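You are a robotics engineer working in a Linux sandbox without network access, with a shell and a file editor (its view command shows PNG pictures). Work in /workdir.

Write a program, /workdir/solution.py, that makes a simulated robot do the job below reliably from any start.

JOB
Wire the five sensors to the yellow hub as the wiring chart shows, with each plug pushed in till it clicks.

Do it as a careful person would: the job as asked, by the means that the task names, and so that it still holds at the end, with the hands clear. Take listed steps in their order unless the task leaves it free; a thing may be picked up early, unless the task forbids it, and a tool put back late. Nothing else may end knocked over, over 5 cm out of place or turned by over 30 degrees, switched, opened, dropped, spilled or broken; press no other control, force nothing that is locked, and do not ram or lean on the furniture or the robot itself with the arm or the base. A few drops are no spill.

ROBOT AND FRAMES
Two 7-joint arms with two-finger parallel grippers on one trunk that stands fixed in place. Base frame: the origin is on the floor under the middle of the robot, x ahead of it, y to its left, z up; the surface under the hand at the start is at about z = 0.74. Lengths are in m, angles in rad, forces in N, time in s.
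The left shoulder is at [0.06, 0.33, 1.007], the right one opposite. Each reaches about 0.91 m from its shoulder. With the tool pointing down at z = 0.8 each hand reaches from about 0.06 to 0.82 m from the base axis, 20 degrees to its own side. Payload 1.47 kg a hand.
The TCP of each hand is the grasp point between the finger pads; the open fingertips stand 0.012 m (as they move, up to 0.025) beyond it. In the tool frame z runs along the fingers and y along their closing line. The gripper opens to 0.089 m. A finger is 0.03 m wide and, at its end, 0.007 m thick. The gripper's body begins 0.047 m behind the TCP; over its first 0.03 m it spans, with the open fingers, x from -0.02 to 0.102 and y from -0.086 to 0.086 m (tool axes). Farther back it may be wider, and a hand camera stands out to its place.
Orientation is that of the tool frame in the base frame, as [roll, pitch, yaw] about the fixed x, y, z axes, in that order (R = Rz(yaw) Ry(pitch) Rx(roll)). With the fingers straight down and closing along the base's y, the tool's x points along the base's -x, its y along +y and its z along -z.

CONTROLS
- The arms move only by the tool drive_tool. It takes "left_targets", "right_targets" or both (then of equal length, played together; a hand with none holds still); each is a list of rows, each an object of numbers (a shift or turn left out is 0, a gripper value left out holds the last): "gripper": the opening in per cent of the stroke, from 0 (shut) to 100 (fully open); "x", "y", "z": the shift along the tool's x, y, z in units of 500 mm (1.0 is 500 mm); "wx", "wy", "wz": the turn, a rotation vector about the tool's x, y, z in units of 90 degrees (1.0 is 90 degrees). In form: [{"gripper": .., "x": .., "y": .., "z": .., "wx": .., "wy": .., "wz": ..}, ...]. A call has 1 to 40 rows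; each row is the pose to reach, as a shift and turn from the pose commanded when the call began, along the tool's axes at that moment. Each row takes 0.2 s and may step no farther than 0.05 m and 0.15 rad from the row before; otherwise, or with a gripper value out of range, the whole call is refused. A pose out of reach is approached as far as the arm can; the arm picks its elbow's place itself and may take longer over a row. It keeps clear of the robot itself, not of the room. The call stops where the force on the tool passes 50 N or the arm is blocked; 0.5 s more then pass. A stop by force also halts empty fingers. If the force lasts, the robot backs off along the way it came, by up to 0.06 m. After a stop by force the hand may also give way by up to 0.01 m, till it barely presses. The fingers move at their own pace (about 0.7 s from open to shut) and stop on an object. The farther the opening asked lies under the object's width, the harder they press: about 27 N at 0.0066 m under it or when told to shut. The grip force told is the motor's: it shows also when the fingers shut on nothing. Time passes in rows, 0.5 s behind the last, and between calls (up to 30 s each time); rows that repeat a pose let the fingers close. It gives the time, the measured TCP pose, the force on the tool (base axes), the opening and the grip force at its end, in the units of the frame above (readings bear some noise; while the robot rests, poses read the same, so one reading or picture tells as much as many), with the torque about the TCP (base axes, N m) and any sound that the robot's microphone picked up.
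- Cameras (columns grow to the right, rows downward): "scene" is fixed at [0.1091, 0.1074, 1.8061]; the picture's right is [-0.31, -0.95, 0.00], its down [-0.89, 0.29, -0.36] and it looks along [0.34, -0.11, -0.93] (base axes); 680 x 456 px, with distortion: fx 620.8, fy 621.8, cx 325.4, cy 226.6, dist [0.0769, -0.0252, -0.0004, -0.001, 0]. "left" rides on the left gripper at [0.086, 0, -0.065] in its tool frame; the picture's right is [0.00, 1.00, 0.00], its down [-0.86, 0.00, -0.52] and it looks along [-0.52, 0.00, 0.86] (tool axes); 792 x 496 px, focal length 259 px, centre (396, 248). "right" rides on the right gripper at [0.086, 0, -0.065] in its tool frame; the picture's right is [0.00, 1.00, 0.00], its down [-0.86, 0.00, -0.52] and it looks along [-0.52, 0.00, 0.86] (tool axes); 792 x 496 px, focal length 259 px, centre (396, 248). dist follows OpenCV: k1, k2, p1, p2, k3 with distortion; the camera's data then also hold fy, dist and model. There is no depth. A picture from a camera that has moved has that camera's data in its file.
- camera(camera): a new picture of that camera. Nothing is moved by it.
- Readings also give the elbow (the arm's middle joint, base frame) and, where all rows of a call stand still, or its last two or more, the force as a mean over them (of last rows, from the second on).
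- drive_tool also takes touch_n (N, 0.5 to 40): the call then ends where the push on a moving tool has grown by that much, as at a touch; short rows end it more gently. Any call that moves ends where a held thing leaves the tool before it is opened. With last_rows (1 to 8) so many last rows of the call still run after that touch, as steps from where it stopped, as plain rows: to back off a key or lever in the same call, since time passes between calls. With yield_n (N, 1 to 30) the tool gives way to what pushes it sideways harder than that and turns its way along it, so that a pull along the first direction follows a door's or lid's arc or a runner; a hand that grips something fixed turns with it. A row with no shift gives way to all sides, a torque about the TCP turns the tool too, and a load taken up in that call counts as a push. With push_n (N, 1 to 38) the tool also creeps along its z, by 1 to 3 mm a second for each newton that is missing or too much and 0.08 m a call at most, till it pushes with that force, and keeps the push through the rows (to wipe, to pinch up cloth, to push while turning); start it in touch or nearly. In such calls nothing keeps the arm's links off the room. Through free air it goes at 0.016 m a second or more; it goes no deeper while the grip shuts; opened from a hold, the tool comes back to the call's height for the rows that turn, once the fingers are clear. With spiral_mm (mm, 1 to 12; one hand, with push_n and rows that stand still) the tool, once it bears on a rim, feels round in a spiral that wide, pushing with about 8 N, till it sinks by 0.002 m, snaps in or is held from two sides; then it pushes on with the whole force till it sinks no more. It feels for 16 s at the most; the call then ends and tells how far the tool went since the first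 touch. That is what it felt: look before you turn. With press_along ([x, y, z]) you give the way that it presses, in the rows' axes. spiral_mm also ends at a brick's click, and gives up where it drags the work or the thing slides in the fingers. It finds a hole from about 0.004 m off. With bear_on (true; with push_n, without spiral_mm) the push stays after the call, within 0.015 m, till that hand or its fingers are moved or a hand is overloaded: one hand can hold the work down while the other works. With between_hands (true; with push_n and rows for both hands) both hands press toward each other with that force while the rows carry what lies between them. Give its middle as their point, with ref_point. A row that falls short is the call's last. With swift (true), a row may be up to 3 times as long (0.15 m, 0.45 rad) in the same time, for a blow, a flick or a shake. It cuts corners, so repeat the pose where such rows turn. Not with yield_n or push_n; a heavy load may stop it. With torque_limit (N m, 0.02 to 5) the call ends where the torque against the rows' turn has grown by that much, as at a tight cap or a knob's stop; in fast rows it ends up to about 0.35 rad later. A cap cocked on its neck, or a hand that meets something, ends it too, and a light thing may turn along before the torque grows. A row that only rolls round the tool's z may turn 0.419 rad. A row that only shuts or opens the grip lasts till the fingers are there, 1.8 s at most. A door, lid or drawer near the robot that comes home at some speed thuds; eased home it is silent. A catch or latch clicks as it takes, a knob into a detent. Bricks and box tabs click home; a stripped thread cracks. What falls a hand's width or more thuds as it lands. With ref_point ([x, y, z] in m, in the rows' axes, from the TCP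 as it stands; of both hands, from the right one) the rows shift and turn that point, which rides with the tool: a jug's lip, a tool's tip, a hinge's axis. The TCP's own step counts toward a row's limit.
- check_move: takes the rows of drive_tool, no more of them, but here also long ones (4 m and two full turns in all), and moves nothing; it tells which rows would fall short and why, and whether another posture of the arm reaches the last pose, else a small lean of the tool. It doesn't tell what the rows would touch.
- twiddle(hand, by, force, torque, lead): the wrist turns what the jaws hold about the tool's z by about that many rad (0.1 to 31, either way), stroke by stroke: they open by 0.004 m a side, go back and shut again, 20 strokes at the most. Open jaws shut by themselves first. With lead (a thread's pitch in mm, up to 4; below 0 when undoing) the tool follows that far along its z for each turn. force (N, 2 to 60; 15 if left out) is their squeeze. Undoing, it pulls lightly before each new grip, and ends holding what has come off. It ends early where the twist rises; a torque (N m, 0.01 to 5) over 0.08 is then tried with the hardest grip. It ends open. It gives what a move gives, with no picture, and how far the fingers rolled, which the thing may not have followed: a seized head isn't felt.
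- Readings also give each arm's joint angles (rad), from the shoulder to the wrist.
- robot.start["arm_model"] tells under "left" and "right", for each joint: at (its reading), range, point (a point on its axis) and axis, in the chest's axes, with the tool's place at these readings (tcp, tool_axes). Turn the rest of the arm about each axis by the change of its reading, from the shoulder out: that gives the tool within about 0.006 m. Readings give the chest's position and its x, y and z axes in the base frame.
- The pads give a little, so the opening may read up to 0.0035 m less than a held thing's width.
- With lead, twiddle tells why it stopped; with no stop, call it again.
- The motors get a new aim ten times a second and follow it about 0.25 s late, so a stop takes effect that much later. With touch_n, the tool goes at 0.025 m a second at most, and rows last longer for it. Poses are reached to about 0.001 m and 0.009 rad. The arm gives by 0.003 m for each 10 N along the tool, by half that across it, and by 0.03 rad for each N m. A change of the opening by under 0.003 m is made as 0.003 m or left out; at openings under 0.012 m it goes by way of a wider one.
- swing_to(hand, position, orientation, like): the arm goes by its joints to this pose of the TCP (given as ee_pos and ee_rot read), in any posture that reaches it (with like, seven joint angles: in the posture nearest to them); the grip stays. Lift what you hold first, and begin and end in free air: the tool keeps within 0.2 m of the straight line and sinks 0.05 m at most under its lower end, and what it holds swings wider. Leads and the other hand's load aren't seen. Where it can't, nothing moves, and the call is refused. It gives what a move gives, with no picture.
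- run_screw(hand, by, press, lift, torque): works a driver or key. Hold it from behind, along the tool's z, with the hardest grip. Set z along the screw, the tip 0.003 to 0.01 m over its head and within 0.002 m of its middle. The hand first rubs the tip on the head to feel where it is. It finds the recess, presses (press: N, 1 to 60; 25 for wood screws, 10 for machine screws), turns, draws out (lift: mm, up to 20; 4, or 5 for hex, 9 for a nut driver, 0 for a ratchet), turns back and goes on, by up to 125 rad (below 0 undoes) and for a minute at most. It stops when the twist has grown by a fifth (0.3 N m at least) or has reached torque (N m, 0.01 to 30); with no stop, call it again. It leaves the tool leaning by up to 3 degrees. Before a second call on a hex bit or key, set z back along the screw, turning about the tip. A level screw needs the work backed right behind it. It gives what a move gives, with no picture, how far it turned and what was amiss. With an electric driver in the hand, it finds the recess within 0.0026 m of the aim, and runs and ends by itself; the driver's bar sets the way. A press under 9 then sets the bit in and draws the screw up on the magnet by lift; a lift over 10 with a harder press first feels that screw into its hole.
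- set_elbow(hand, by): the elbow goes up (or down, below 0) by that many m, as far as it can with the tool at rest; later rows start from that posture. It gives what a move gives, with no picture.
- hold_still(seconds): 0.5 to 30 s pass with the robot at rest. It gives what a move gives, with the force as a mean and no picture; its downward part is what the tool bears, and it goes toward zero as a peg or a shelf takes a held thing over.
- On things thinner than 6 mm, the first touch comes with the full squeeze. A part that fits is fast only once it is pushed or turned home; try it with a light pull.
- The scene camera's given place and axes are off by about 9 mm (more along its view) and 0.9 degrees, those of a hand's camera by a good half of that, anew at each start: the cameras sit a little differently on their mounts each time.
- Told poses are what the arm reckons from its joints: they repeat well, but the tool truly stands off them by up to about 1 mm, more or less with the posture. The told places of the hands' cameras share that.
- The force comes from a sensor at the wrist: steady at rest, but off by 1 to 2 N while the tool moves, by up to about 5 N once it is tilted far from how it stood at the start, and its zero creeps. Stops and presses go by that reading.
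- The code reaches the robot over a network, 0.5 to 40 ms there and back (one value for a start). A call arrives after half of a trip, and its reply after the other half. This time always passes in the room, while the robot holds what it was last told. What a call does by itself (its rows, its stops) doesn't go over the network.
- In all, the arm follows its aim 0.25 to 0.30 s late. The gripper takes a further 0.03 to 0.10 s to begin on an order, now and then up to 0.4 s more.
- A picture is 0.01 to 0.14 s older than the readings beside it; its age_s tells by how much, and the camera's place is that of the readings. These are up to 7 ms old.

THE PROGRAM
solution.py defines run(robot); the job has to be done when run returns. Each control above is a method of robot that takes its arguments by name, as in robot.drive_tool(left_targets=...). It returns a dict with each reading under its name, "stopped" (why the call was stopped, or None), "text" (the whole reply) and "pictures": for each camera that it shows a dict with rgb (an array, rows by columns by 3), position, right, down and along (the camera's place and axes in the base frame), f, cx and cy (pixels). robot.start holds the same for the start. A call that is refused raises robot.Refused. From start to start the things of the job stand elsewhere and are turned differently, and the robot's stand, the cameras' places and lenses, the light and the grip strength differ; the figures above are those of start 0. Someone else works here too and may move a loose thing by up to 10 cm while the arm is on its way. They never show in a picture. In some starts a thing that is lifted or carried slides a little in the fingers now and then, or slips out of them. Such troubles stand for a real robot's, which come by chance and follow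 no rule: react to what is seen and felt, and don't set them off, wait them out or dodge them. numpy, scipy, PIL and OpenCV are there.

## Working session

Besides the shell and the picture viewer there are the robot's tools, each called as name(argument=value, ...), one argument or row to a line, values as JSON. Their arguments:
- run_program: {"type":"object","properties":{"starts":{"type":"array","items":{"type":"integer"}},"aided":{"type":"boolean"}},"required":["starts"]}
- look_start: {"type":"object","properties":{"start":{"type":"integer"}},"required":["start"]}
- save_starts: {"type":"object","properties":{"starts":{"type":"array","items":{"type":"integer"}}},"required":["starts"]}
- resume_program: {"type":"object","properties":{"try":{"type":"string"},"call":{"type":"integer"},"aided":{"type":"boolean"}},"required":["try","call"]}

Start 0 reads:
clock: 0.0
left_ee_pos: [0.4269, 0.1792, 1.0798]
left_ee_rot: [3.142, -0.002, -3.14]
left_force: [0.0, 0.0, 0.0]
left_wrist_torque: [0.0, 0.0, 0.0]
left_width: 0.0887
left_gripper_force: 0.0
left_joint angles: [0.677, -0.286, -0.243, 2.002, -0.068, 1.419, -2.686]
left_elbow: [0.042, 0.361, 1.3021]
right_ee_pos: [0.4242, -0.1844, 1.0778]
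right_ee_rot: [3.141, 0.0, -3.14]
right_force: [0.0, 0.0, 0.0]
right_wrist_torque: [0.0, 0.0, 0.0]
right_width: 0.0887
right_gripper_force: 0.1
right_joint angles: [1.44, -0.485, -0.827, 2.009, -0.353, 1.482, -2.435]
right_elbow: [0.0851, -0.439, 1.2828]
chest position: [0.0001, 0.0001, 1.0071]
chest axes: [[1.0, 0.0004, 0.0], [-0.0004, 1.0, 0.0], [0.0, 0.0, 1.0]]
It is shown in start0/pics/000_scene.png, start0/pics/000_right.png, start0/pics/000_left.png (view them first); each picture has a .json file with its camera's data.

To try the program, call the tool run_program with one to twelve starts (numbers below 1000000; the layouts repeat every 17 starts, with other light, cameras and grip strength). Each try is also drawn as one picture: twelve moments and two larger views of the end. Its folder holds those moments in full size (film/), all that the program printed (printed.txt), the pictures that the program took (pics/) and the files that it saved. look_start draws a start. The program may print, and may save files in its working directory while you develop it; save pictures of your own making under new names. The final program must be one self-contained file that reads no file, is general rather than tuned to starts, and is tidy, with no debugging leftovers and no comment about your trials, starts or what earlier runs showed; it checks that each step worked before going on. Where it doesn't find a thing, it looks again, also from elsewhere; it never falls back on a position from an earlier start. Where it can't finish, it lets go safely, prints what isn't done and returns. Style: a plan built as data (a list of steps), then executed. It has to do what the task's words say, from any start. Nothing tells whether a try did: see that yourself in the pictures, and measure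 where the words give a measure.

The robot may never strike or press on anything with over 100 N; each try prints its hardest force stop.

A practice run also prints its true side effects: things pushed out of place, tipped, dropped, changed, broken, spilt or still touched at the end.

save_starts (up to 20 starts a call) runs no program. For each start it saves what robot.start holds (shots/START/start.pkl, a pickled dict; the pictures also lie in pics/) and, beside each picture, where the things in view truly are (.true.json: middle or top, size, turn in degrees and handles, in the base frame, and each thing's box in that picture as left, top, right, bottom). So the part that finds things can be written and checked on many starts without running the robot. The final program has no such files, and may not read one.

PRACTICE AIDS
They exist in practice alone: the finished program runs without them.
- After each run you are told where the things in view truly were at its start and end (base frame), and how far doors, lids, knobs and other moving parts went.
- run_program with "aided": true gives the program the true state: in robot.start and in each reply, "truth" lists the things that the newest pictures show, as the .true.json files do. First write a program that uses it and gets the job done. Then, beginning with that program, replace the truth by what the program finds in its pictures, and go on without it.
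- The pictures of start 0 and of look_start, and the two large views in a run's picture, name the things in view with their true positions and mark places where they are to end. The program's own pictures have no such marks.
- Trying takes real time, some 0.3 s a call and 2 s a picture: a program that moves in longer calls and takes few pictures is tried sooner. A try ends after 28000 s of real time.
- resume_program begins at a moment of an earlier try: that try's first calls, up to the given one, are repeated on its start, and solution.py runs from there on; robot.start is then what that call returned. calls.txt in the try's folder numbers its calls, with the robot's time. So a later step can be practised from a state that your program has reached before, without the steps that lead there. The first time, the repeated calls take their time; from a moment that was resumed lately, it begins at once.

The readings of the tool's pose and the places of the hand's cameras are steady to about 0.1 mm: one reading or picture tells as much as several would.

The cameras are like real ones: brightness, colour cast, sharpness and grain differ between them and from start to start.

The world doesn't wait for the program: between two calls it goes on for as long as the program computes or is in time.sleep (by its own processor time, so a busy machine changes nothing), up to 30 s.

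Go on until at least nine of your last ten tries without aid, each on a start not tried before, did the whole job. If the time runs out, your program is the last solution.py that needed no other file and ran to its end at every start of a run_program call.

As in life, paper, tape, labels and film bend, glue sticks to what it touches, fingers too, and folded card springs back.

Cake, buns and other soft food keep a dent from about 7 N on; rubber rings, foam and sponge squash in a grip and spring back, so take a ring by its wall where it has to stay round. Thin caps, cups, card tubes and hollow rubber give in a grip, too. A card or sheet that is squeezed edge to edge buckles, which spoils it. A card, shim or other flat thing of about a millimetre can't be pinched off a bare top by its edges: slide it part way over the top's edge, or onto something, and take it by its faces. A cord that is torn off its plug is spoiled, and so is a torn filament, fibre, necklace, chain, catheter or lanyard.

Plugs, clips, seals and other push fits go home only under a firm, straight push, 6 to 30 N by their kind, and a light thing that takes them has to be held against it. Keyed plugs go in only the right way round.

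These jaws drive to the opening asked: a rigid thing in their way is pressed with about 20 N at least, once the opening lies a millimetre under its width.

```bash
cd /workdir; ls -laR . | head -50; cat start0/pics/*.json; nproc; free -g; python3 -V; pip list 2>/dev/null
```

```text
.:
total 16
drwxr-xr-x  4 agent agent 4096 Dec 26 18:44 .
drwxr-xr-x 22 root  root  4096 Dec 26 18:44 ..
drwxr-xr-x  2 agent agent 4096 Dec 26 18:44 pics
drwxr-xr-x  3 agent agent 4096 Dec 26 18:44 start0

./pics:
total 8
drwxr-xr-x 2 agent agent 4096 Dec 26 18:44 .
drwxr-xr-x 4 agent agent 4096 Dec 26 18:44 ..

./start0:
total 12
drwxr-xr-x 3 agent agent 4096 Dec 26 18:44 .
drwxr-xr-x 4 agent agent 4096 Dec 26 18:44 ..
drwxr-xr-x 2 agent agent 4096 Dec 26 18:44 pics

./start0/pics:
total 1512
drwxr-xr-x 2 agent agent   4096 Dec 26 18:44 .
drwxr-xr-x 3 agent agent   4096 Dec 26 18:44 ..
-rw-r--r-- 1 agent agent    195 Jan  1  1970 000_left.json
-rw-r--r-- 1 agent agent 547884 Jan  1  1970 000_left.png
-rw-r--r-- 1 agent agent    198 Jan  1  1970 000_right.json
-rw-r--r-- 1 agent agent 483498 Jan  1  1970 000_right.png
-rw-r--r-- 1 agent agent    278 Jan  1  1970 000_scene.json
-rw-r--r-- 1 agent agent 488393 Jan  1  1970 000_scene.png
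{"position": [0.3407, 0.1789, 1.1444], "right": [-0.0007, 1.0, 0.0001], "down": [0.8561, 0.0005, 0.5168], "along": [0.5168, 0.0004, -0.8561], "f": 259.4, "cx": 396.0, "cy": 248.0, "age_s": 0.067}{"position": [0.3382, -0.1841, 1.1433], "right": [-0.0005, 1.0, -0.0008], "down": [0.8552, 0.0009, 0.5184], "along": [0.5184, -0.0005, -0.8552], "f": 259.4, "cx": 396.0, "cy": 248.0, "age_s": 0.073}{"position": [0.1091, 0.1074, 1.8061], "right": [-0.3057, -0.9521, 0.0], "down": [-0.8892, 0.2855, -0.3575], "along": [0.3404, -0.1093, -0.9339], "f": 620.8, "cx": 325.4, "cy": 226.6, "fy": 621.8, "dist": [0.0769, -0.0252, -0.0004, -0.001, 0], "model": "radial", "age_s": 0.067}2
               total        used        free      shared  buff/cache   available
Mem:               3           0           3           0           0           3
Swap:              0           0           0
Python 3.13.15
```

View /workdir/start0/pics/000_scene.png

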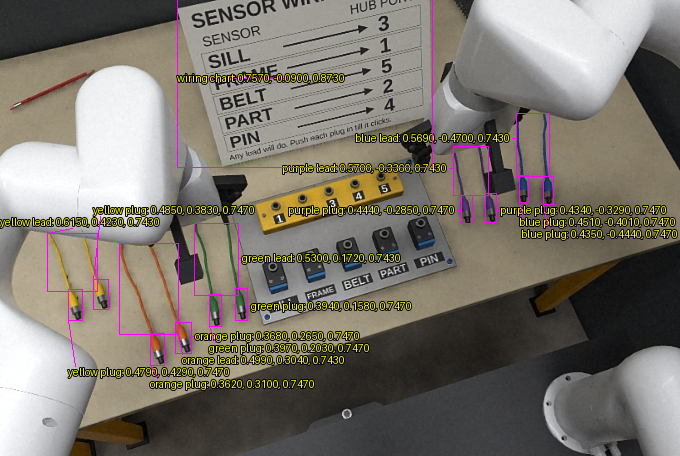

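View /workdir/start0/pics/000_right.png

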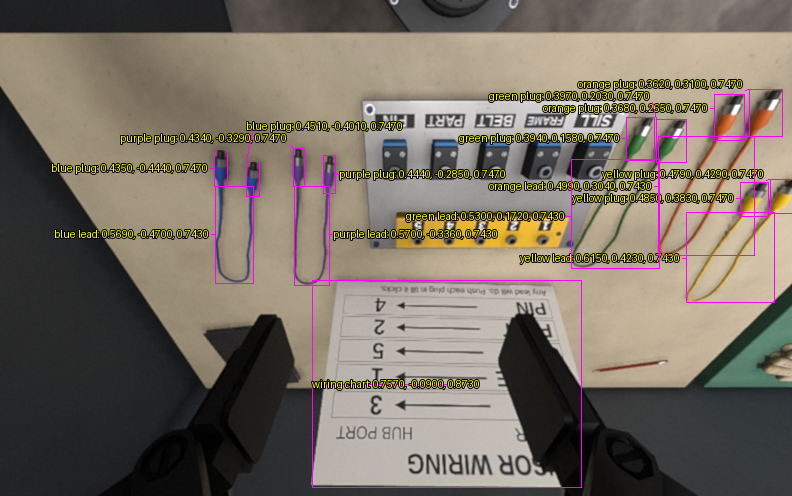

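View /workdir/start0/pics/000_left.png

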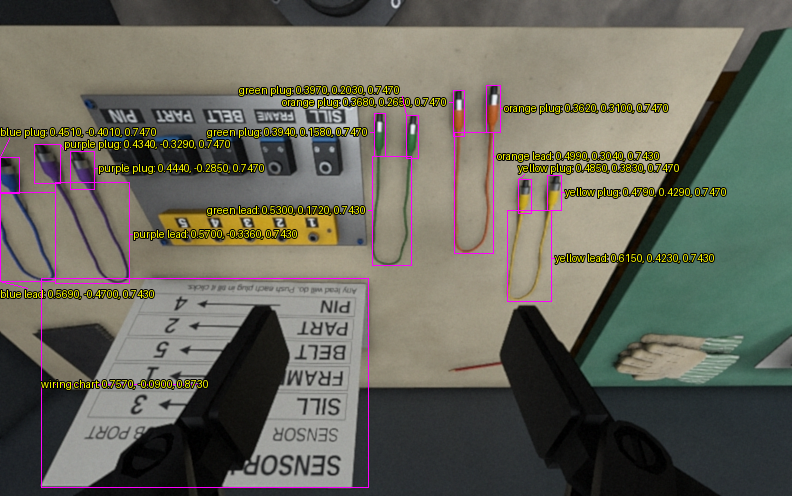

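save_starts(
  starts=[0,1,2,3,4,5,6,7,8,9,10,11,12,13,14,15,16],
)

```text
shots/0: start.pkl, pics/000_scene.true.json, pics/000_right.true.json, pics/000_left.true.json
shots/1: start.pkl, pics/000_scene.true.json, pics/000_right.true.json, pics/000_left.true.json
shots/2: start.pkl, pics/000_scene.true.json, pics/000_right.true.json, pics/000_left.true.json
shots/3: start.pkl, pics/000_scene.true.json, pics/000_right.true.json, pics/000_left.true.json
shots/4: start.pkl, pics/000_scene.true.json, pics/000_right.true.json, pics/000_left.true.json
shots/5: start.pkl, pics/000_scene.true.json, pics/000_right.true.json, pics/000_left.true.json
shots/6: start.pkl, pics/000_scene.true.json, pics/000_right.true.json, pics/000_left.true.json
shots/7: start.pkl, pics/000_scene.true.json, pics/000_right.true.json, pics/000_left.true.json
shots/8: start.pkl, pics/000_scene.true.json, pics/000_right.true.json, pics/000_left.true.json
shots/9: start.pkl, pics/000_scene.true.json, pics/000_right.true.json, pics/000_left.true.json
shots/10: start.pkl, pics/000_scene.true.json, pics/000_right.true.json, pics/000_left.true.json
shots/11: start.pkl, pics/000_scene.true.json, pics/000_right.true.json, pics/000_left.true.json
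shots/12: start.pkl, pics/000_scene.true.json, pics/000_right.true.json, pics/000_left.true.json
shots/13: start.pkl, pics/000_scene.true.json, pics/000_right.true.json, pics/000_left.true.json
shots/14: start.pkl, pics/000_scene.true.json, pics/000_right.true.json, pics/000_left.true.json
shots/15: start.pkl, pics/000_scene.true.json, pics/000_right.true.json, pics/000_left.true.json
shots/16: start.pkl, pics/000_scene.true.json, pics/000_right.true.json, pics/000_left.true.json
```

look_start(
  start=1,
)

```text
clock: 0.0
left_ee_pos: [0.5636, 0.3579, 1.017]
left_ee_rot: [3.141, 0.0, -3.14]
left_force: [0.0, 0.0, 0.0]
left_wrist_torque: [0.0, 0.0, 0.0]
left_width: 0.0887
left_gripper_force: 0.0
left_joint angles: [1.874, -0.846, -1.412, 1.728, -0.833, 1.581, -2.613]
left_elbow: [0.173, 0.519, 1.2081]
right_ee_pos: [0.4358, -0.156, 1.0681]
right_ee_rot: [3.138, 0.0, 3.135]
right_force: [0.0, 0.0, 0.0]
right_wrist_torque: [0.0, 0.0, 0.0]
right_width: 0.0887
right_gripper_force: 0.0
right_joint angles: [1.496, -0.386, -0.881, 1.976, -0.295, 1.422, -2.44]
right_elbow: [0.0948, -0.4121, 1.2909]
chest position: [-0.0001, 0.0, 1.007]
chest axes: [[1.0, 0.0004, 0.0], [-0.0004, 1.0, 0.0], [0.0, 0.0, 1.0]]
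pictures: runs/002_start1/pics/000_scene.png, runs/002_start1/pics/000_right.png, runs/002_start1/pics/000_left.png
```

```bash
cd /workdir; ls shots/0 shots/0/pics; cat shots/0/pics/000_scene.true.json; echo; python3 -c "
import pickle
d=pickle.load(open('shots/0/start.pkl','rb'))
for k,v in d.items():
    if k=='pictures':
        for c,p in v.items(): print(c,{a:(b if a!='rgb' else b.shape) for a,b in p.items()})
    else: print(k,repr(v))
"; python3 -c "
import cv2,scipy,numpy,PIL;print(cv2.__version__,scipy.__version__,numpy.__version__,PIL.__version__)
import importlib
for m in ['matplotlib','torch','sklearn','mujoco','numba','skimage']:
    try: importlib.import_module(m);print(m,'ok')
    except Exception as e: print(m,'no')
"; fc-list | head; find / -name "*.ttf" -o -name "*.otf" 2>/dev/null | head -20; which gcc g++ cc
```

```text
shots/0:
pics
start.pkl

shots/0/pics:
000_left.json
000_left.png
000_left.true.json
000_right.json
000_right.png
000_right.true.json
000_scene.json
000_scene.png
000_scene.true.json
{"time_s": 0.0, "things": [{"name": "yellow lead", "centre": [0.615, 0.423, 0.743], "corners": [[0.508, 0.432, 0.747], [0.514, 0.387, 0.747], [0.707, 0.416, 0.742], [0.699, 0.449, 0.742]], "top_z": 0.747, "box": [47, 233, 97, 291]}, {"name": "yellow plug", "centre": [0.479, 0.429, 0.747], "size": [0.015, 0.015, 0.047], "yaw": -83.0, "tilt": 90, "foot_top_z": [0.74, 0.755], "box": [68, 289, 82, 320]}, {"name": "yellow plug", "centre": [0.485, 0.383, 0.747], "size": [0.015, 0.015, 0.047], "yaw": -83.0, "tilt": 90, "foot_top_z": [0.74, 0.755], "box": [93, 279, 108, 309]}, {"name": "orange lead", "centre": [0.499, 0.304, 0.743], "corners": [[0.392, 0.314, 0.747], [0.397, 0.268, 0.747], [0.591, 0.297, 0.742], [0.582, 0.33, 0.742]], "top_z": 0.747, "box": [119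, 243, 178, 334]}, {"name": "orange plug", "centre": [0.362, 0.31, 0.747], "size": [0.015, 0.015, 0.047], "yaw": -83.0, "tilt": 90, "foot_top_z": [0.74, 0.755], "box": [150, 333, 164, 365]}, {"name": "orange plug", "centre": [0.368, 0.265, 0.747], "size": [0.015, 0.015, 0.047], "yaw": -83.0, "tilt": 90, "foot_top_z": [0.74, 0.755], "box": [175, 322, 191, 353]}, {"name": "green lead", "centre": [0.53, 0.172, 0.743], "corners": [[0.424, 0.156, 0.747], [0.613, 0.145, 0.742], [0.618, 0.182, 0.742], [0.427, 0.201, 0.747]], "top_z": 0.747, "box": [194, 223, 238, 295]}, {"name": "green plug", "centre": [0.397, 0.203, 0.747], "size": [0.015, 0.015, 0.047], "yaw": -94.0, "tilt": 90, "foot_top_z": [0.74, 0.755], "box": [209, 294, 221, 326]}, {"name": "green plug", "centre": [0.394, 0.158, 0.747], "size": [0.015, 0.015, 0.047], "yaw": -94.0, "tilt": 90, "foot_top_z": [0.74, 0.755], "box": [235, 288, 247, 320]}, {"name": "purple lead", "centre": [0.57, -0.336, 0.743], "corners": [[0.463, -0.335, 0.747], [0.654, -0.374, 0.742], [0.657, -0.34, 0.742], [0.473, -0.291, 0.747]], "top_z": 0.747, "box": [453, 146, 488, 195]}, {"name": "purple plug", "centre": [0.444, -0.285, 0.747], "size": [0.015, 0.015, 0.047], "yaw": -103.0, "tilt": 90, "foot_top_z": [0.74, 0.755], "box": [461, 195, 472, 223]}, {"name": "purple plug", "centre": [0.434, -0.329, 0.747], "size": [0.015, 0.015, 0.047], "yaw": -103.0, "tilt": 90, "foot_top_z": [0.74, 0.755], "box": [485, 193, 496, 222]}, {"name": "blue lead", "centre": [0.569, -0.47, 0.743], "corners": [[0.462, -0.455, 0.747], [0.645, -0.516, 0.742], [0.655, -0.482, 0.742], [0.479, -0.412, 0.747]], "top_z": 0.747, "box": [516, 113, 549, 176]}, {"name": "blue plug", "centre": [0.451, -0.401, 0.747], "size": [0.015, 0.015, 0.047], "yaw": -111.0, "tilt": 90, "foot_top_z":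 [0.74, 0.755], "box": [519, 175, 528, 202]}, {"name": "blue plug", "centre": [0.435, -0.444, 0.747], "size": [0.015, 0.015, 0.047], "yaw": -111.0, "tilt": 90, "foot_top_z": [0.74, 0.755], "box": [543, 176, 553, 204]}, {"name": "wiring chart", "centre": [0.757, -0.09, 0.873], "size": [0.42, 0.193, 0.265], "yaw": -92.0, "tilt": 0, "foot_top_z": [0.74, 1.005], "box": [177, -12, 432, 167]}]}
stopped None
text 'clock: 0.0\nleft_ee_pos: [0.4269, 0.1792, 1.0798]\nleft_ee_rot: [3.142, -0.002, -3.14]\nleft_force: [0.0, 0.0, 0.0]\nleft_wrist_torque: [0.0, 0.0, 0.0]\nleft_width: 0.0887\nleft_gripper_force: 0.0\nleft_joint angles: [0.677, -0.286, -0.243, 2.002, -0.068, 1.419, -2.686]\nleft_elbow: [0.042, 0.361, 1.3021]\nright_ee_pos: [0.4242, -0.1844, 1.0778]\nright_ee_rot: [3.141, 0.0, -3.14]\nright_force: [0.0, 0.0, 0.0]\nright_wrist_torque: [0.0, 0.0, 0.0]\nright_width: 0.0887\nright_gripper_force: 0.1\nright_joint angles: [1.44, -0.485, -0.827, 2.009, -0.353, 1.482, -2.435]\nright_elbow: [0.0851, -0.439, 1.2828]\nchest position: [0.0001, 0.0001, 1.0071]\nchest axes: [[1.0, 0.0004, 0.0], [-0.0004, 1.0, 0.0], [0.0, 0.0, 1.0]]'
clock 0.0
left_ee_pos [0.4269, 0.1792, 1.0798]
left_ee_rot [3.142, -0.002, -3.14]
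left_force [0.0, 0.0, 0.0]
left_wrist_torque [0.0, 0.0, 0.0]
left_width 0.0887
left_gripper_force 0.0
left_joint angles [0.677, -0.286, -0.243, 2.002, -0.068, 1.419, -2.686]
left_elbow [0.042, 0.361, 1.3021]
right_ee_pos [0.4242, -0.1844, 1.0778]
right_ee_rot [3.141, 0.0, -3.14]
right_force [0.0, 0.0, 0.0]
right_wrist_torque [0.0, 0.0, 0.0]
right_width 0.0887
right_gripper_force 0.1
right_joint angles [1.44, -0.485, -0.827, 2.009, -0.353, 1.482, -2.435]
right_elbow [0.0851, -0.439, 1.2828]
chest position [0.0001, 0.0001, 1.0071]
chest axes [[1.0, 0.0004, 0.0], [-0.0004, 1.0, 0.0], [0.0, 0.0, 1.0]]
scene {'position': array([0.1091, 0.1074, 1.8061]), 'right': array([-0.3057, -0.9521,  0.    ]), 'down': array([-0.8892,  0.2855, -0.3575]), 'along': array([ 0.3404, -0.1093, -0.9339]), 'f': 620.8, 'cx': 325.4, 'cy': 226.6, 'fy': 621.8, 'dist': array([ 0.0769, -0.0252, -0.0004, -0.001 ,  0.    ]), 'model': 'radial', 'age_s': 0.067, 'rgb': (456, 680, 3)}
right {'position': array([ 0.3382, -0.1841,  1.1433]), 'right': array([-5.e-04,  1.e+00, -8.e-04]), 'down': array([0.8552, 0.0009, 0.5184]), 'along': array([ 5.184e-01, -5.000e-04, -8.552e-01]), 'f': 259.4, 'cx': 396.0, 'cy': 248.0, 'age_s': 0.073, 'rgb': (496, 792, 3)}
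left {'position': array([0.3407, 0.1789, 1.1444]), 'right': array([-7.e-04,  1.e+00,  1.e-04]), 'down': array([8.561e-01, 5.000e-04, 5.168e-01]), 'along': array([ 5.168e-01,  4.000e-04, -8.561e-01]), 'f': 259.4, 'cx': 396.0, 'cy': 248.0, 'age_s': 0.067, 'rgb': (496, 792, 3)}
arm_model {'left': {'at': [0.67771, -0.28554, -0.24312, 2.00172, -0.06859, 1.41878, -2.68624], 'range': [[-3.05433, 3.05433], [-2.02458, 2.05949], [-3.05433, 3.05433], [-0.05236, 3.15905], [-3.05433, 3.05433], [-1.65806, 3.10669], [-3.05433, 3.05433]], 'point': [[0.06, 0.33, 0.0], [0.06, 0.33, 0.0], [-0.0043, 0.3817, 0.2811], [0.0417, 0.3609, 0.2955], [0.3588, 0.2119, 0.3197], [0.3588, 0.2119, 0.3197], [0.427, 0.1785, 0.2226]], 'axis': [[0.0, 0.0, -1.0], [0.627, 0.779, 0.0], [0.2194, -0.1766, -0.9595], [0.4287, 0.9009, -0.0678], [-0.8879, 0.434, 0.1525], [0.4391, 0.8984, 0.0], [0.0009, -0.0004, 1.0]], 'slides': [False, False, False, False, False, False, False], 'tcp': [0.4268, 0.1786, 0.0728], 'tool_axes': [[-1.0, -0.0007, 0.0009], [-0.0007, 1.0, 0.0004], [-0.0009, 0.0004, -1.0]]}, 'right': {'at': [1.43955, -0.48503, -0.82676, 2.00905, -0.35221, 1.48109, -2.43543], 'range': [[-3.05433, 3.05433], [-2.02458, 2.05949], [-3.05433, 3.05433], [-0.05236, 3.15905], [-3.05433, 3.05433], [-1.65806, 3.10669], [-3.05433, 3.05433]], 'point': [[0.06, -0.33, 0.0], [0.06, -0.33, 0.0], [0.0421, -0.4655, 0.2592], [0.0845, -0.4393, 0.2758], [0.3662, -0.2338, 0.3176], [0.3662, -0.2338, 0.3176], [0.424, -0.1845, 0.2206]], 'axis': [[0.0, 0.0, 1.0], [-0.9914, 0.1308, 0.0], [-0.061, -0.4623, 0.8846], [-0.5863, 0.7339, 0.3431], [0.7573, 0.6469, -0.0895], [-0.6495, 0.7603, -0.0006], [0.0004, -0.0004, -1.0]], 'slides': [False, False, False, False, False, False, False], 'tcp': [0.4241, -0.1846, 0.0708], 'tool_axes': [[-1.0, -0.0007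, -0.0004], [-0.0007, 1.0, -0.0004], [0.0004, -0.0004, -1.0]]}}
4.12.0 1.16.1 2.3.5 12.3.0
matplotlib no
torch no
sklearn no
mujoco ok
numba no
skimage no
which: no gcc in (/usr/local/sbin:/usr/local/bin:/usr/sbin:/usr/bin:/sbin:/bin)
which: no g++ in (/usr/local/sbin:/usr/local/bin:/usr/sbin:/usr/bin:/sbin:/bin)
which: no cc in (/usr/local/sbin:/usr/local/bin:/usr/sbin:/usr/bin:/sbin:/bin)
```

```bash
cd /workdir; mkdir -p tmp; python3 -c "
import cv2,numpy as np
for name,ids in (('a',range(0,6)),('b',range(6,12)),('c',range(12,17))):
    ims=[cv2.imread(f'shots/{i}/pics/000_scene.png') for i in ids]
    while len(ims)<6: ims.append(np.zeros_like(ims[0]))
    cv2.imwrite(f'tmp/scene_{name}.png',np.vstack([np.hstack(ims[0:2]),np.hstack(ims[2:4]),np.hstack(ims[4:6])]))
"
```

```text
(no output)
```

View /workdir/tmp/scene_a.png

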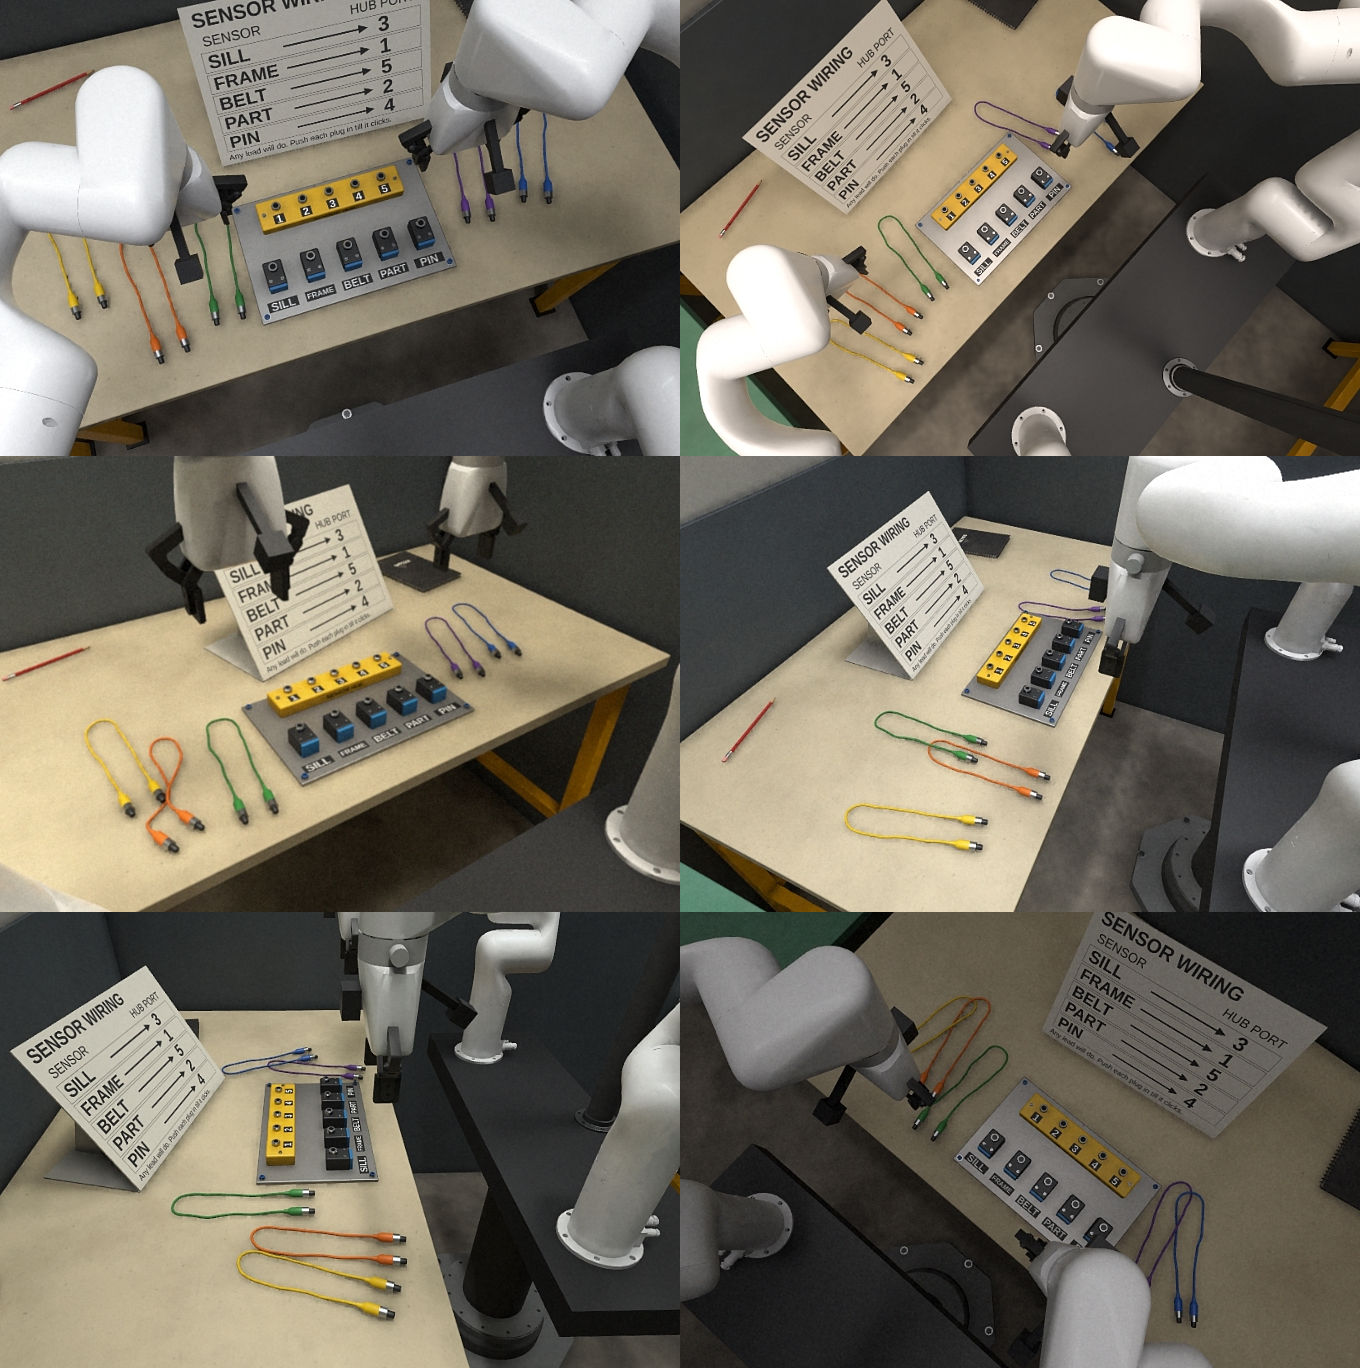

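View /workdir/tmp/scene_b.png

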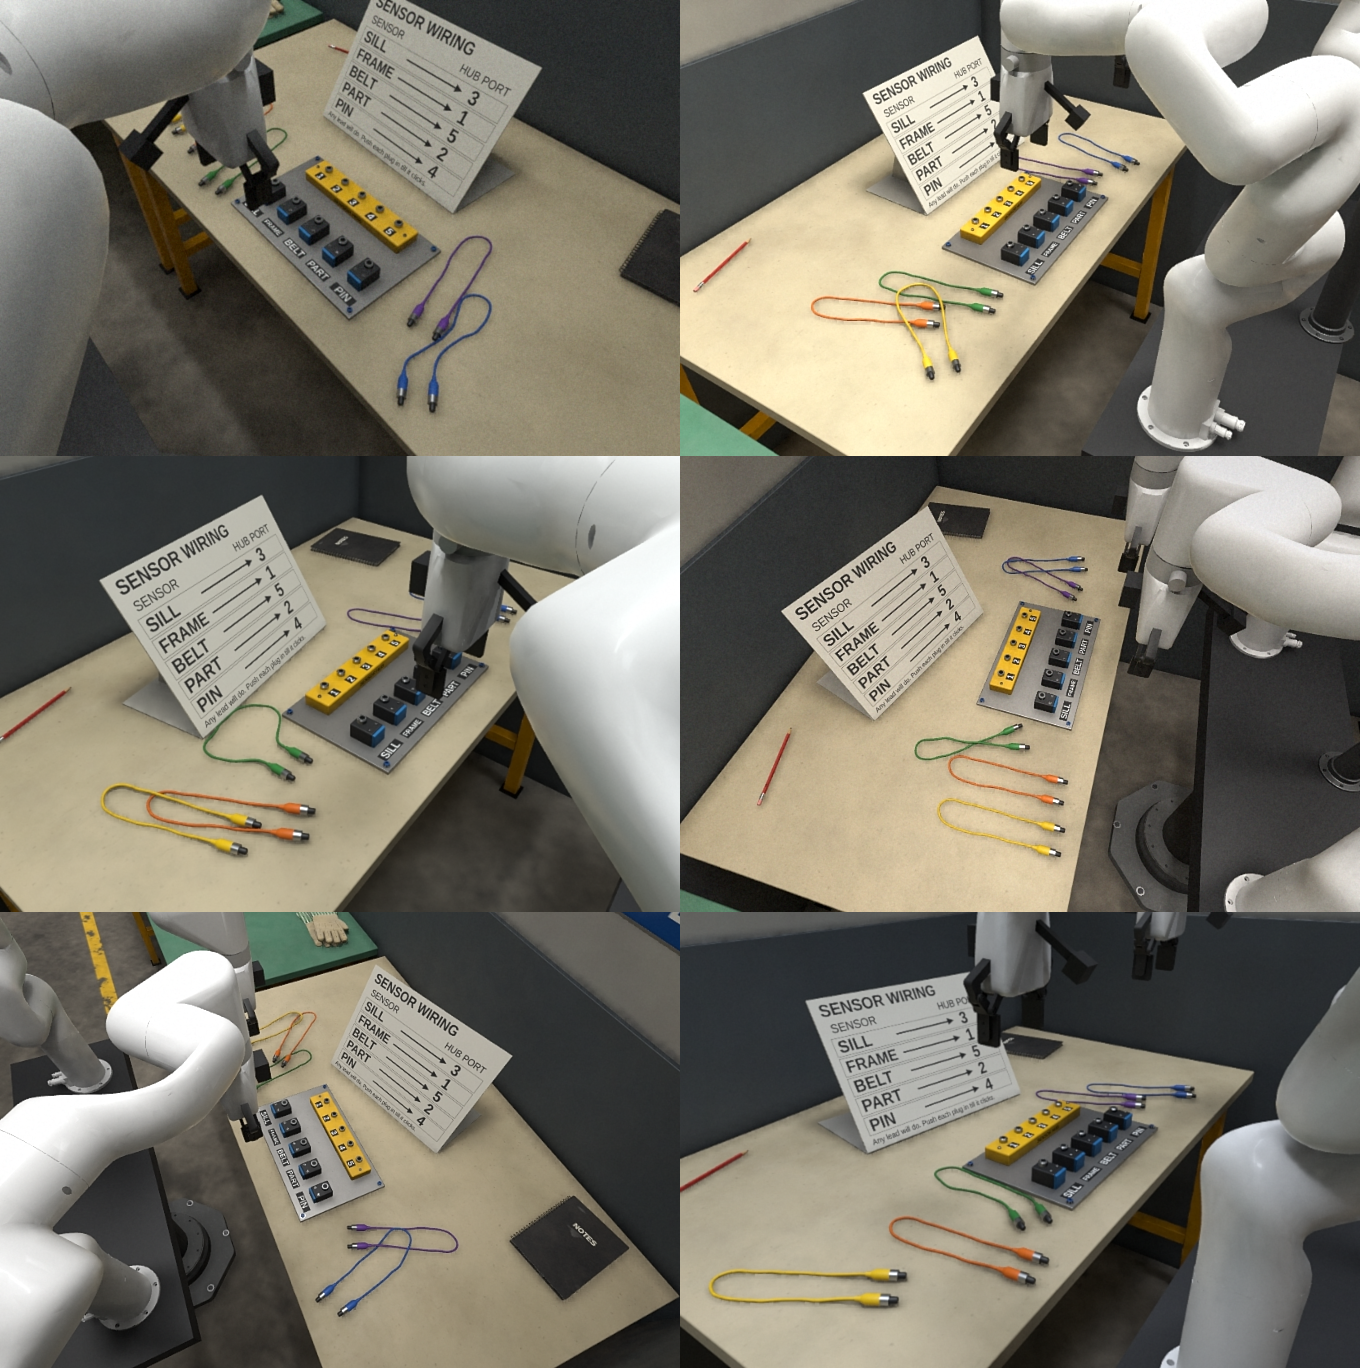

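View /workdir/tmp/scene_c.png

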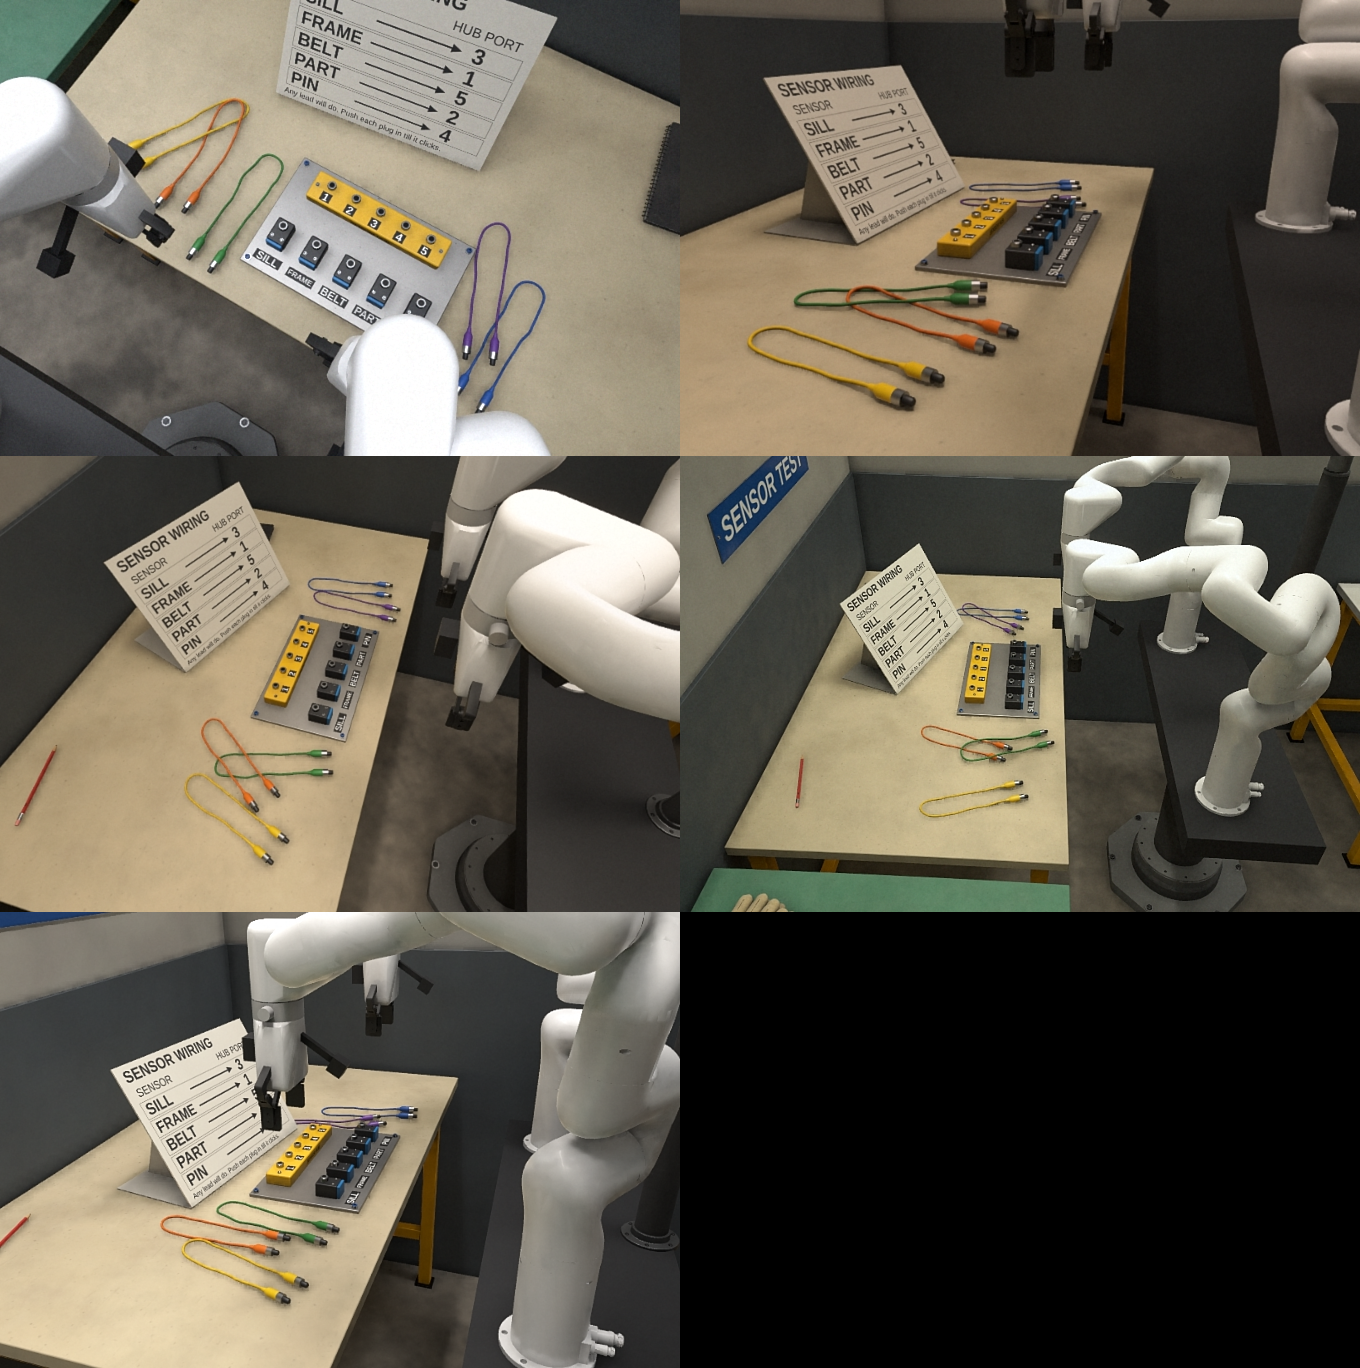

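```bash
cd /workdir; python3 -c "
import json,pickle
for i in range(17):
    T={}
    for c in ('scene','left','right'):
        for t in json.load(open(f'shots/{i}/pics/000_{c}.true.json'))['things']:
            T[(t['name'],tuple(t['centre']))]=t
    d=pickle.load(open(f'shots/{i}/start.pkl','rb'))
    print(i,d['left_ee_pos'],d['right_ee_pos'],[ (p['f'],p['cx'],p['cy'],p['rgb'].shape[:2]) for k,p in d['pictures'].items() if k!='scene'])
    print('   ',' | '.join(f\"{t['name'][:3]} {t['centre'][0]:.3f},{t['centre'][1]:.3f},{t['centre'][2]:.3f} {t['yaw']:.0f}\" for k,t in sorted(T.items()) if 'lead' not in t['name']))
"
```

```text
0 [0.4269, 0.1792, 1.0798] [0.4242, -0.1844, 1.0778] [(259.4, 396.0, 248.0, (496, 792)), (259.4, 396.0, 248.0, (496, 792))]
    blu 0.435,-0.444,0.747 -111 | blu 0.451,-0.401,0.747 -111 | gre 0.394,0.158,0.747 -94 | gre 0.397,0.203,0.747 -94 | ora 0.362,0.310,0.747 -83 | ora 0.368,0.265,0.747 -83 | pur 0.434,-0.329,0.747 -103 | pur 0.444,-0.285,0.747 -103 | wir 0.757,-0.090,0.873 -92 | yel 0.479,0.429,0.747 -83 | yel 0.485,0.383,0.747 -83
1 [0.5636, 0.3579, 1.017] [0.4358, -0.156, 1.0681] [(259.4, 396.0, 248.0, (496, 792)), (259.4, 396.0, 248.0, (496, 792))]
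    blu 0.387,-0.377,0.747 -94 | blu 0.390,-0.332,0.747 -94 | gre 0.475,0.233,0.747 -98 | gre 0.481,0.278,0.747 -98 | ora 0.462,0.379,0.747 -80 | ora 0.470,0.334,0.747 -80 | pur 0.521,-0.218,0.747 -74 | pur 0.536,-0.261,0.747 -71 | yel 0.378,0.454,0.747 -72 | yel 0.392,0.410,0.747 -72
2 [0.3767, 0.1072, 1.0949] [0.5028, -0.35, 0.9973] [(259.4, 396.0, 248.0, (496, 792)), (259.4, 396.0, 248.0, (496, 792))]
    blu 0.507,-0.544,0.747 -109 | blu 0.522,-0.501,0.747 -109 | gre 0.395,0.086,0.747 -97 | gre 0.401,0.131,0.747 -97 | ora 0.406,0.240,0.747 -68 | ora 0.423,0.198,0.747 -68 | pur 0.490,-0.427,0.747 -112 | pur 0.508,-0.385,0.747 -112 | wir 0.835,-0.219,0.873 -74 | yel 0.500,0.268,0.747 -85 | yel 0.504,0.222,0.747 -85
3 [0.3996, 0.2336, 1.0399] [0.4323, -0.1654, 1.0419] [(259.4, 396.0, 248.0, (496, 792)), (259.4, 396.0, 248.0, (496, 792))]
    blu 0.505,-0.397,0.747 -99 | blu 0.513,-0.352,0.747 -99 | gre 0.632,0.329,0.748 -88 | gre 0.634,0.284,0.747 -87 | ora 0.485,0.351,0.747 -88 | ora 0.487,0.305,0.747 -88 | pur 0.519,-0.232,0.747 -64 | pur 0.539,-0.272,0.747 -64 | yel 0.540,0.486,0.747 -74 | yel 0.553,0.442,0.747 -74
4 [0.436, 0.3052, 1.0435] [0.437, -0.153, 1.0488] [(259.4, 396.0, 248.0, (496, 792)), (259.4, 396.0, 248.0, (496, 792))]
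    blu 0.520,-0.311,0.747 -72 | blu 0.536,-0.352,0.747 -71 | gre 0.545,0.212,0.747 -92 | gre 0.546,0.258,0.747 -92 | ora 0.398,0.324,0.747 -99 | ora 0.405,0.369,0.747 -99 | pur 0.400,-0.251,0.747 -105 | pur 0.411,-0.207,0.747 -105 | yel 0.422,0.415,0.747 -111 | yel 0.438,0.458,0.747 -111
5 [0.4145, 0.2048, 1.0865] [0.3602, -0.1555, 1.0943] [(259.4, 396.0, 248.0, (496, 792)), (259.4, 396.0, 248.0, (496, 792))]
    blu 0.460,-0.391,0.747 -52 | blu 0.472,-0.418,0.747 -55 | gre 0.418,0.234,0.747 -83 | gre 0.424,0.189,0.747 -82 | ora 0.479,0.287,0.747 -78 | ora 0.483,0.248,0.747 -80 | pur 0.433,-0.290,0.747 -77 | pur 0.444,-0.322,0.747 -78 | yel 0.464,0.361,0.747 -103 | yel 0.471,0.393,0.747 -100
6 [0.3895, 0.2503, 1.0554] [0.3775, -0.1052, 1.0873] [(259.4, 396.0, 248.0, (496, 792)), (259.4, 396.0, 248.0, (496, 792))]
    blu 0.479,-0.321,0.747 -52 | blu 0.508,-0.357,0.747 -52 | gre 0.502,0.269,0.747 -74 | gre 0.514,0.226,0.747 -74 | ora 0.538,0.377,0.747 -73 | ora 0.552,0.333,0.747 -73 | pur 0.589,-0.245,0.747 -74 | pur 0.602,-0.289,0.747 -74 | yel 0.545,0.500,0.747 -89 | yel 0.546,0.454,0.747 -89
7 [0.4133, 0.2083, 1.0594] [0.3683, -0.1344, 1.0803] [(259.4, 396.0, 248.0, (496, 792)), (259.4, 396.0, 248.0, (496, 792))]
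    blu 0.418,-0.366,0.747 -107 | blu 0.431,-0.322,0.747 -107 | gre 0.450,0.292,0.747 -77 | gre 0.460,0.248,0.747 -77 | ora 0.517,0.378,0.747 -67 | ora 0.535,0.336,0.747 -67 | pur 0.472,-0.216,0.747 -83 | pur 0.478,-0.261,0.747 -83 | yel 0.422,0.425,0.747 -129 | yel 0.451,0.461,0.747 -129
8 [0.4058, 0.2218, 1.0268] [0.4401, -0.1435, 1.0409] [(259.4, 396.0, 248.0, (496, 792)), (259.4, 396.0, 248.0, (496, 792))]
    blu 0.561,-0.357,0.747 -86 | blu 0.564,-0.402,0.747 -86 | gre 0.633,0.283,0.747 -88 | gre 0.635,0.237,0.747 -88 | ora 0.543,0.362,0.747 -62 | ora 0.564,0.322,0.747 -62 | pur 0.622,-0.229,0.747 -72 | pur 0.636,-0.272,0.747 -72 | yel 0.597,0.429,0.747 -71 | yel 0.611,0.386,0.747 -71
9 [0.3772, 0.1051, 1.0932] [0.4276, -0.1763, 1.0467] [(259.4, 396.0, 248.0, (496, 792)), (259.4, 396.0, 248.0, (496, 792))]
    blu 0.547,-0.459,0.748 -71 | blu 0.566,-0.503,0.747 -72 | gre 0.551,0.158,0.747 104 | gre 0.578,0.120,0.748 131 | ora 0.452,0.252,0.747 -87 | ora 0.454,0.207,0.747 -87 | pur 0.543,-0.384,0.747 -111 | pur 0.550,-0.339,0.747 -112 | yel 0.436,0.349,0.747 -87 | yel 0.438,0.304,0.747 -87
10 [0.4967, 0.0856, 1.0121] [0.4041, -0.2256, 1.0871] [(259.4, 396.0, 248.0, (496, 792)), (259.4, 396.0, 248.0, (496, 792))]
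    blu 0.438,-0.498,0.747 -75 | blu 0.470,-0.544,0.747 -80 | gre 0.456,0.138,0.747 -77 | gre 0.466,0.094,0.747 -77 | ora 0.582,0.189,0.747 -40 | ora 0.601,0.158,0.747 -47 | pur 0.549,-0.436,0.748 -111 | pur 0.567,-0.397,0.747 -114 | wir 0.878,-0.073,0.873 -73 | yel 0.484,0.314,0.747 -86 | yel 0.503,0.269,0.747 -84
11 [0.4053, 0.2232, 1.0563] [0.3672, -0.1363, 1.0788] [(259.4, 396.0, 248.0, (496, 792)), (259.4, 396.0, 248.0, (496, 792))]
    blu 0.364,-0.426,0.747 -66 | blu 0.382,-0.467,0.747 -66 | gre 0.379,0.170,0.747 -122 | gre 0.403,0.209,0.747 -122 | ora 0.330,0.311,0.747 -82 | ora 0.337,0.266,0.747 -82 | pur 0.436,-0.305,0.747 -69 | pur 0.452,-0.348,0.747 -69 | yel 0.450,0.449,0.747 -58 | yel 0.474,0.410,0.747 -58
12 [0.4357, 0.1563, 1.044] [0.4096, -0.2157, 1.0779] [(259.4, 396.0, 248.0, (496, 792)), (259.4, 396.0, 248.0, (496, 792))]
    blu 0.497,-0.403,0.747 -95 | blu 0.501,-0.357,0.747 -95 | gre 0.476,0.113,0.747 -91 | gre 0.477,0.159,0.747 -91 | ora 0.528,0.264,0.747 -94 | ora 0.545,0.215,0.747 -91 | pur 0.567,-0.339,0.747 -72 | pur 0.581,-0.382,0.748 -71 | yel 0.561,0.335,0.747 -117 | yel 0.581,0.373,0.747 -120
13 [0.4353, 0.1589, 1.0454] [0.4108, -0.2126, 1.0307] [(259.4, 396.0, 248.0, (496, 792)), (259.4, 396.0, 248.0, (496, 792))]
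    blu 0.493,-0.454,0.747 -75 | blu 0.505,-0.498,0.747 -75 | gre 0.513,0.168,0.748 -73 | gre 0.525,0.125,0.747 -72 | ora 0.449,0.234,0.747 -105 | ora 0.464,0.278,0.747 -104 | pur 0.461,-0.319,0.747 -66 | pur 0.479,-0.361,0.747 -66 | yel 0.495,0.349,0.747 -105 | yel 0.507,0.394,0.747 -105
14 [0.3748, 0.1136, 1.1031] [0.4175, -0.1988, 1.0382] [(259.4, 396.0, 248.0, (496, 792)), (259.4, 396.0, 248.0, (496, 792))]
    blu 0.570,-0.478,0.747 -82 | blu 0.576,-0.523,0.747 -82 | gre 0.579,0.117,0.747 -73 | gre 0.594,0.075,0.747 -74 | ora 0.668,0.181,0.747 -122 | ora 0.697,0.221,0.748 -124 | pur 0.535,-0.430,0.747 -94 | pur 0.538,-0.384,0.747 -94 | yel 0.621,0.266,0.747 -110 | yel 0.636,0.309,0.747 -112
15 [0.4306, 0.17, 1.0236] [0.427, -0.1779, 1.0055] [(259.4, 396.0, 248.0, (496, 792)), (259.4, 396.0, 248.0, (496, 792))]
    blu 0.566,-0.438,0.747 -99 | blu 0.571,-0.482,0.747 -99 | gre 0.482,0.186,0.747 -67 | gre 0.499,0.144,0.747 -67 | ora 0.591,0.203,0.747 -109 | ora 0.606,0.246,0.747 -109 | pur 0.580,-0.383,0.747 -121 | pur 0.603,-0.349,0.747 -127 | yel 0.546,0.377,0.747 -72 | yel 0.560,0.334,0.747 -72
16 [0.482, 0.222, 1.0016] [0.4293, -0.1738, 1.0432] [(259.4, 396.0, 248.0, (496, 792)), (259.4, 396.0, 248.0, (496, 792))]
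    blu 0.408,-0.400,0.747 -81 | blu 0.416,-0.445,0.747 -81 | gre 0.440,0.149,0.747 -100 | gre 0.447,0.193,0.747 -100 | ora 0.514,0.203,0.747 -93 | ora 0.517,0.248,0.747 -93 | pur 0.470,-0.328,0.747 -56 | pur 0.495,-0.366,0.747 -56 | wir 0.781,-0.064,0.873 -98 | yel 0.438,0.310,0.747 -107 | yel 0.451,0.353,0.747 -107
```

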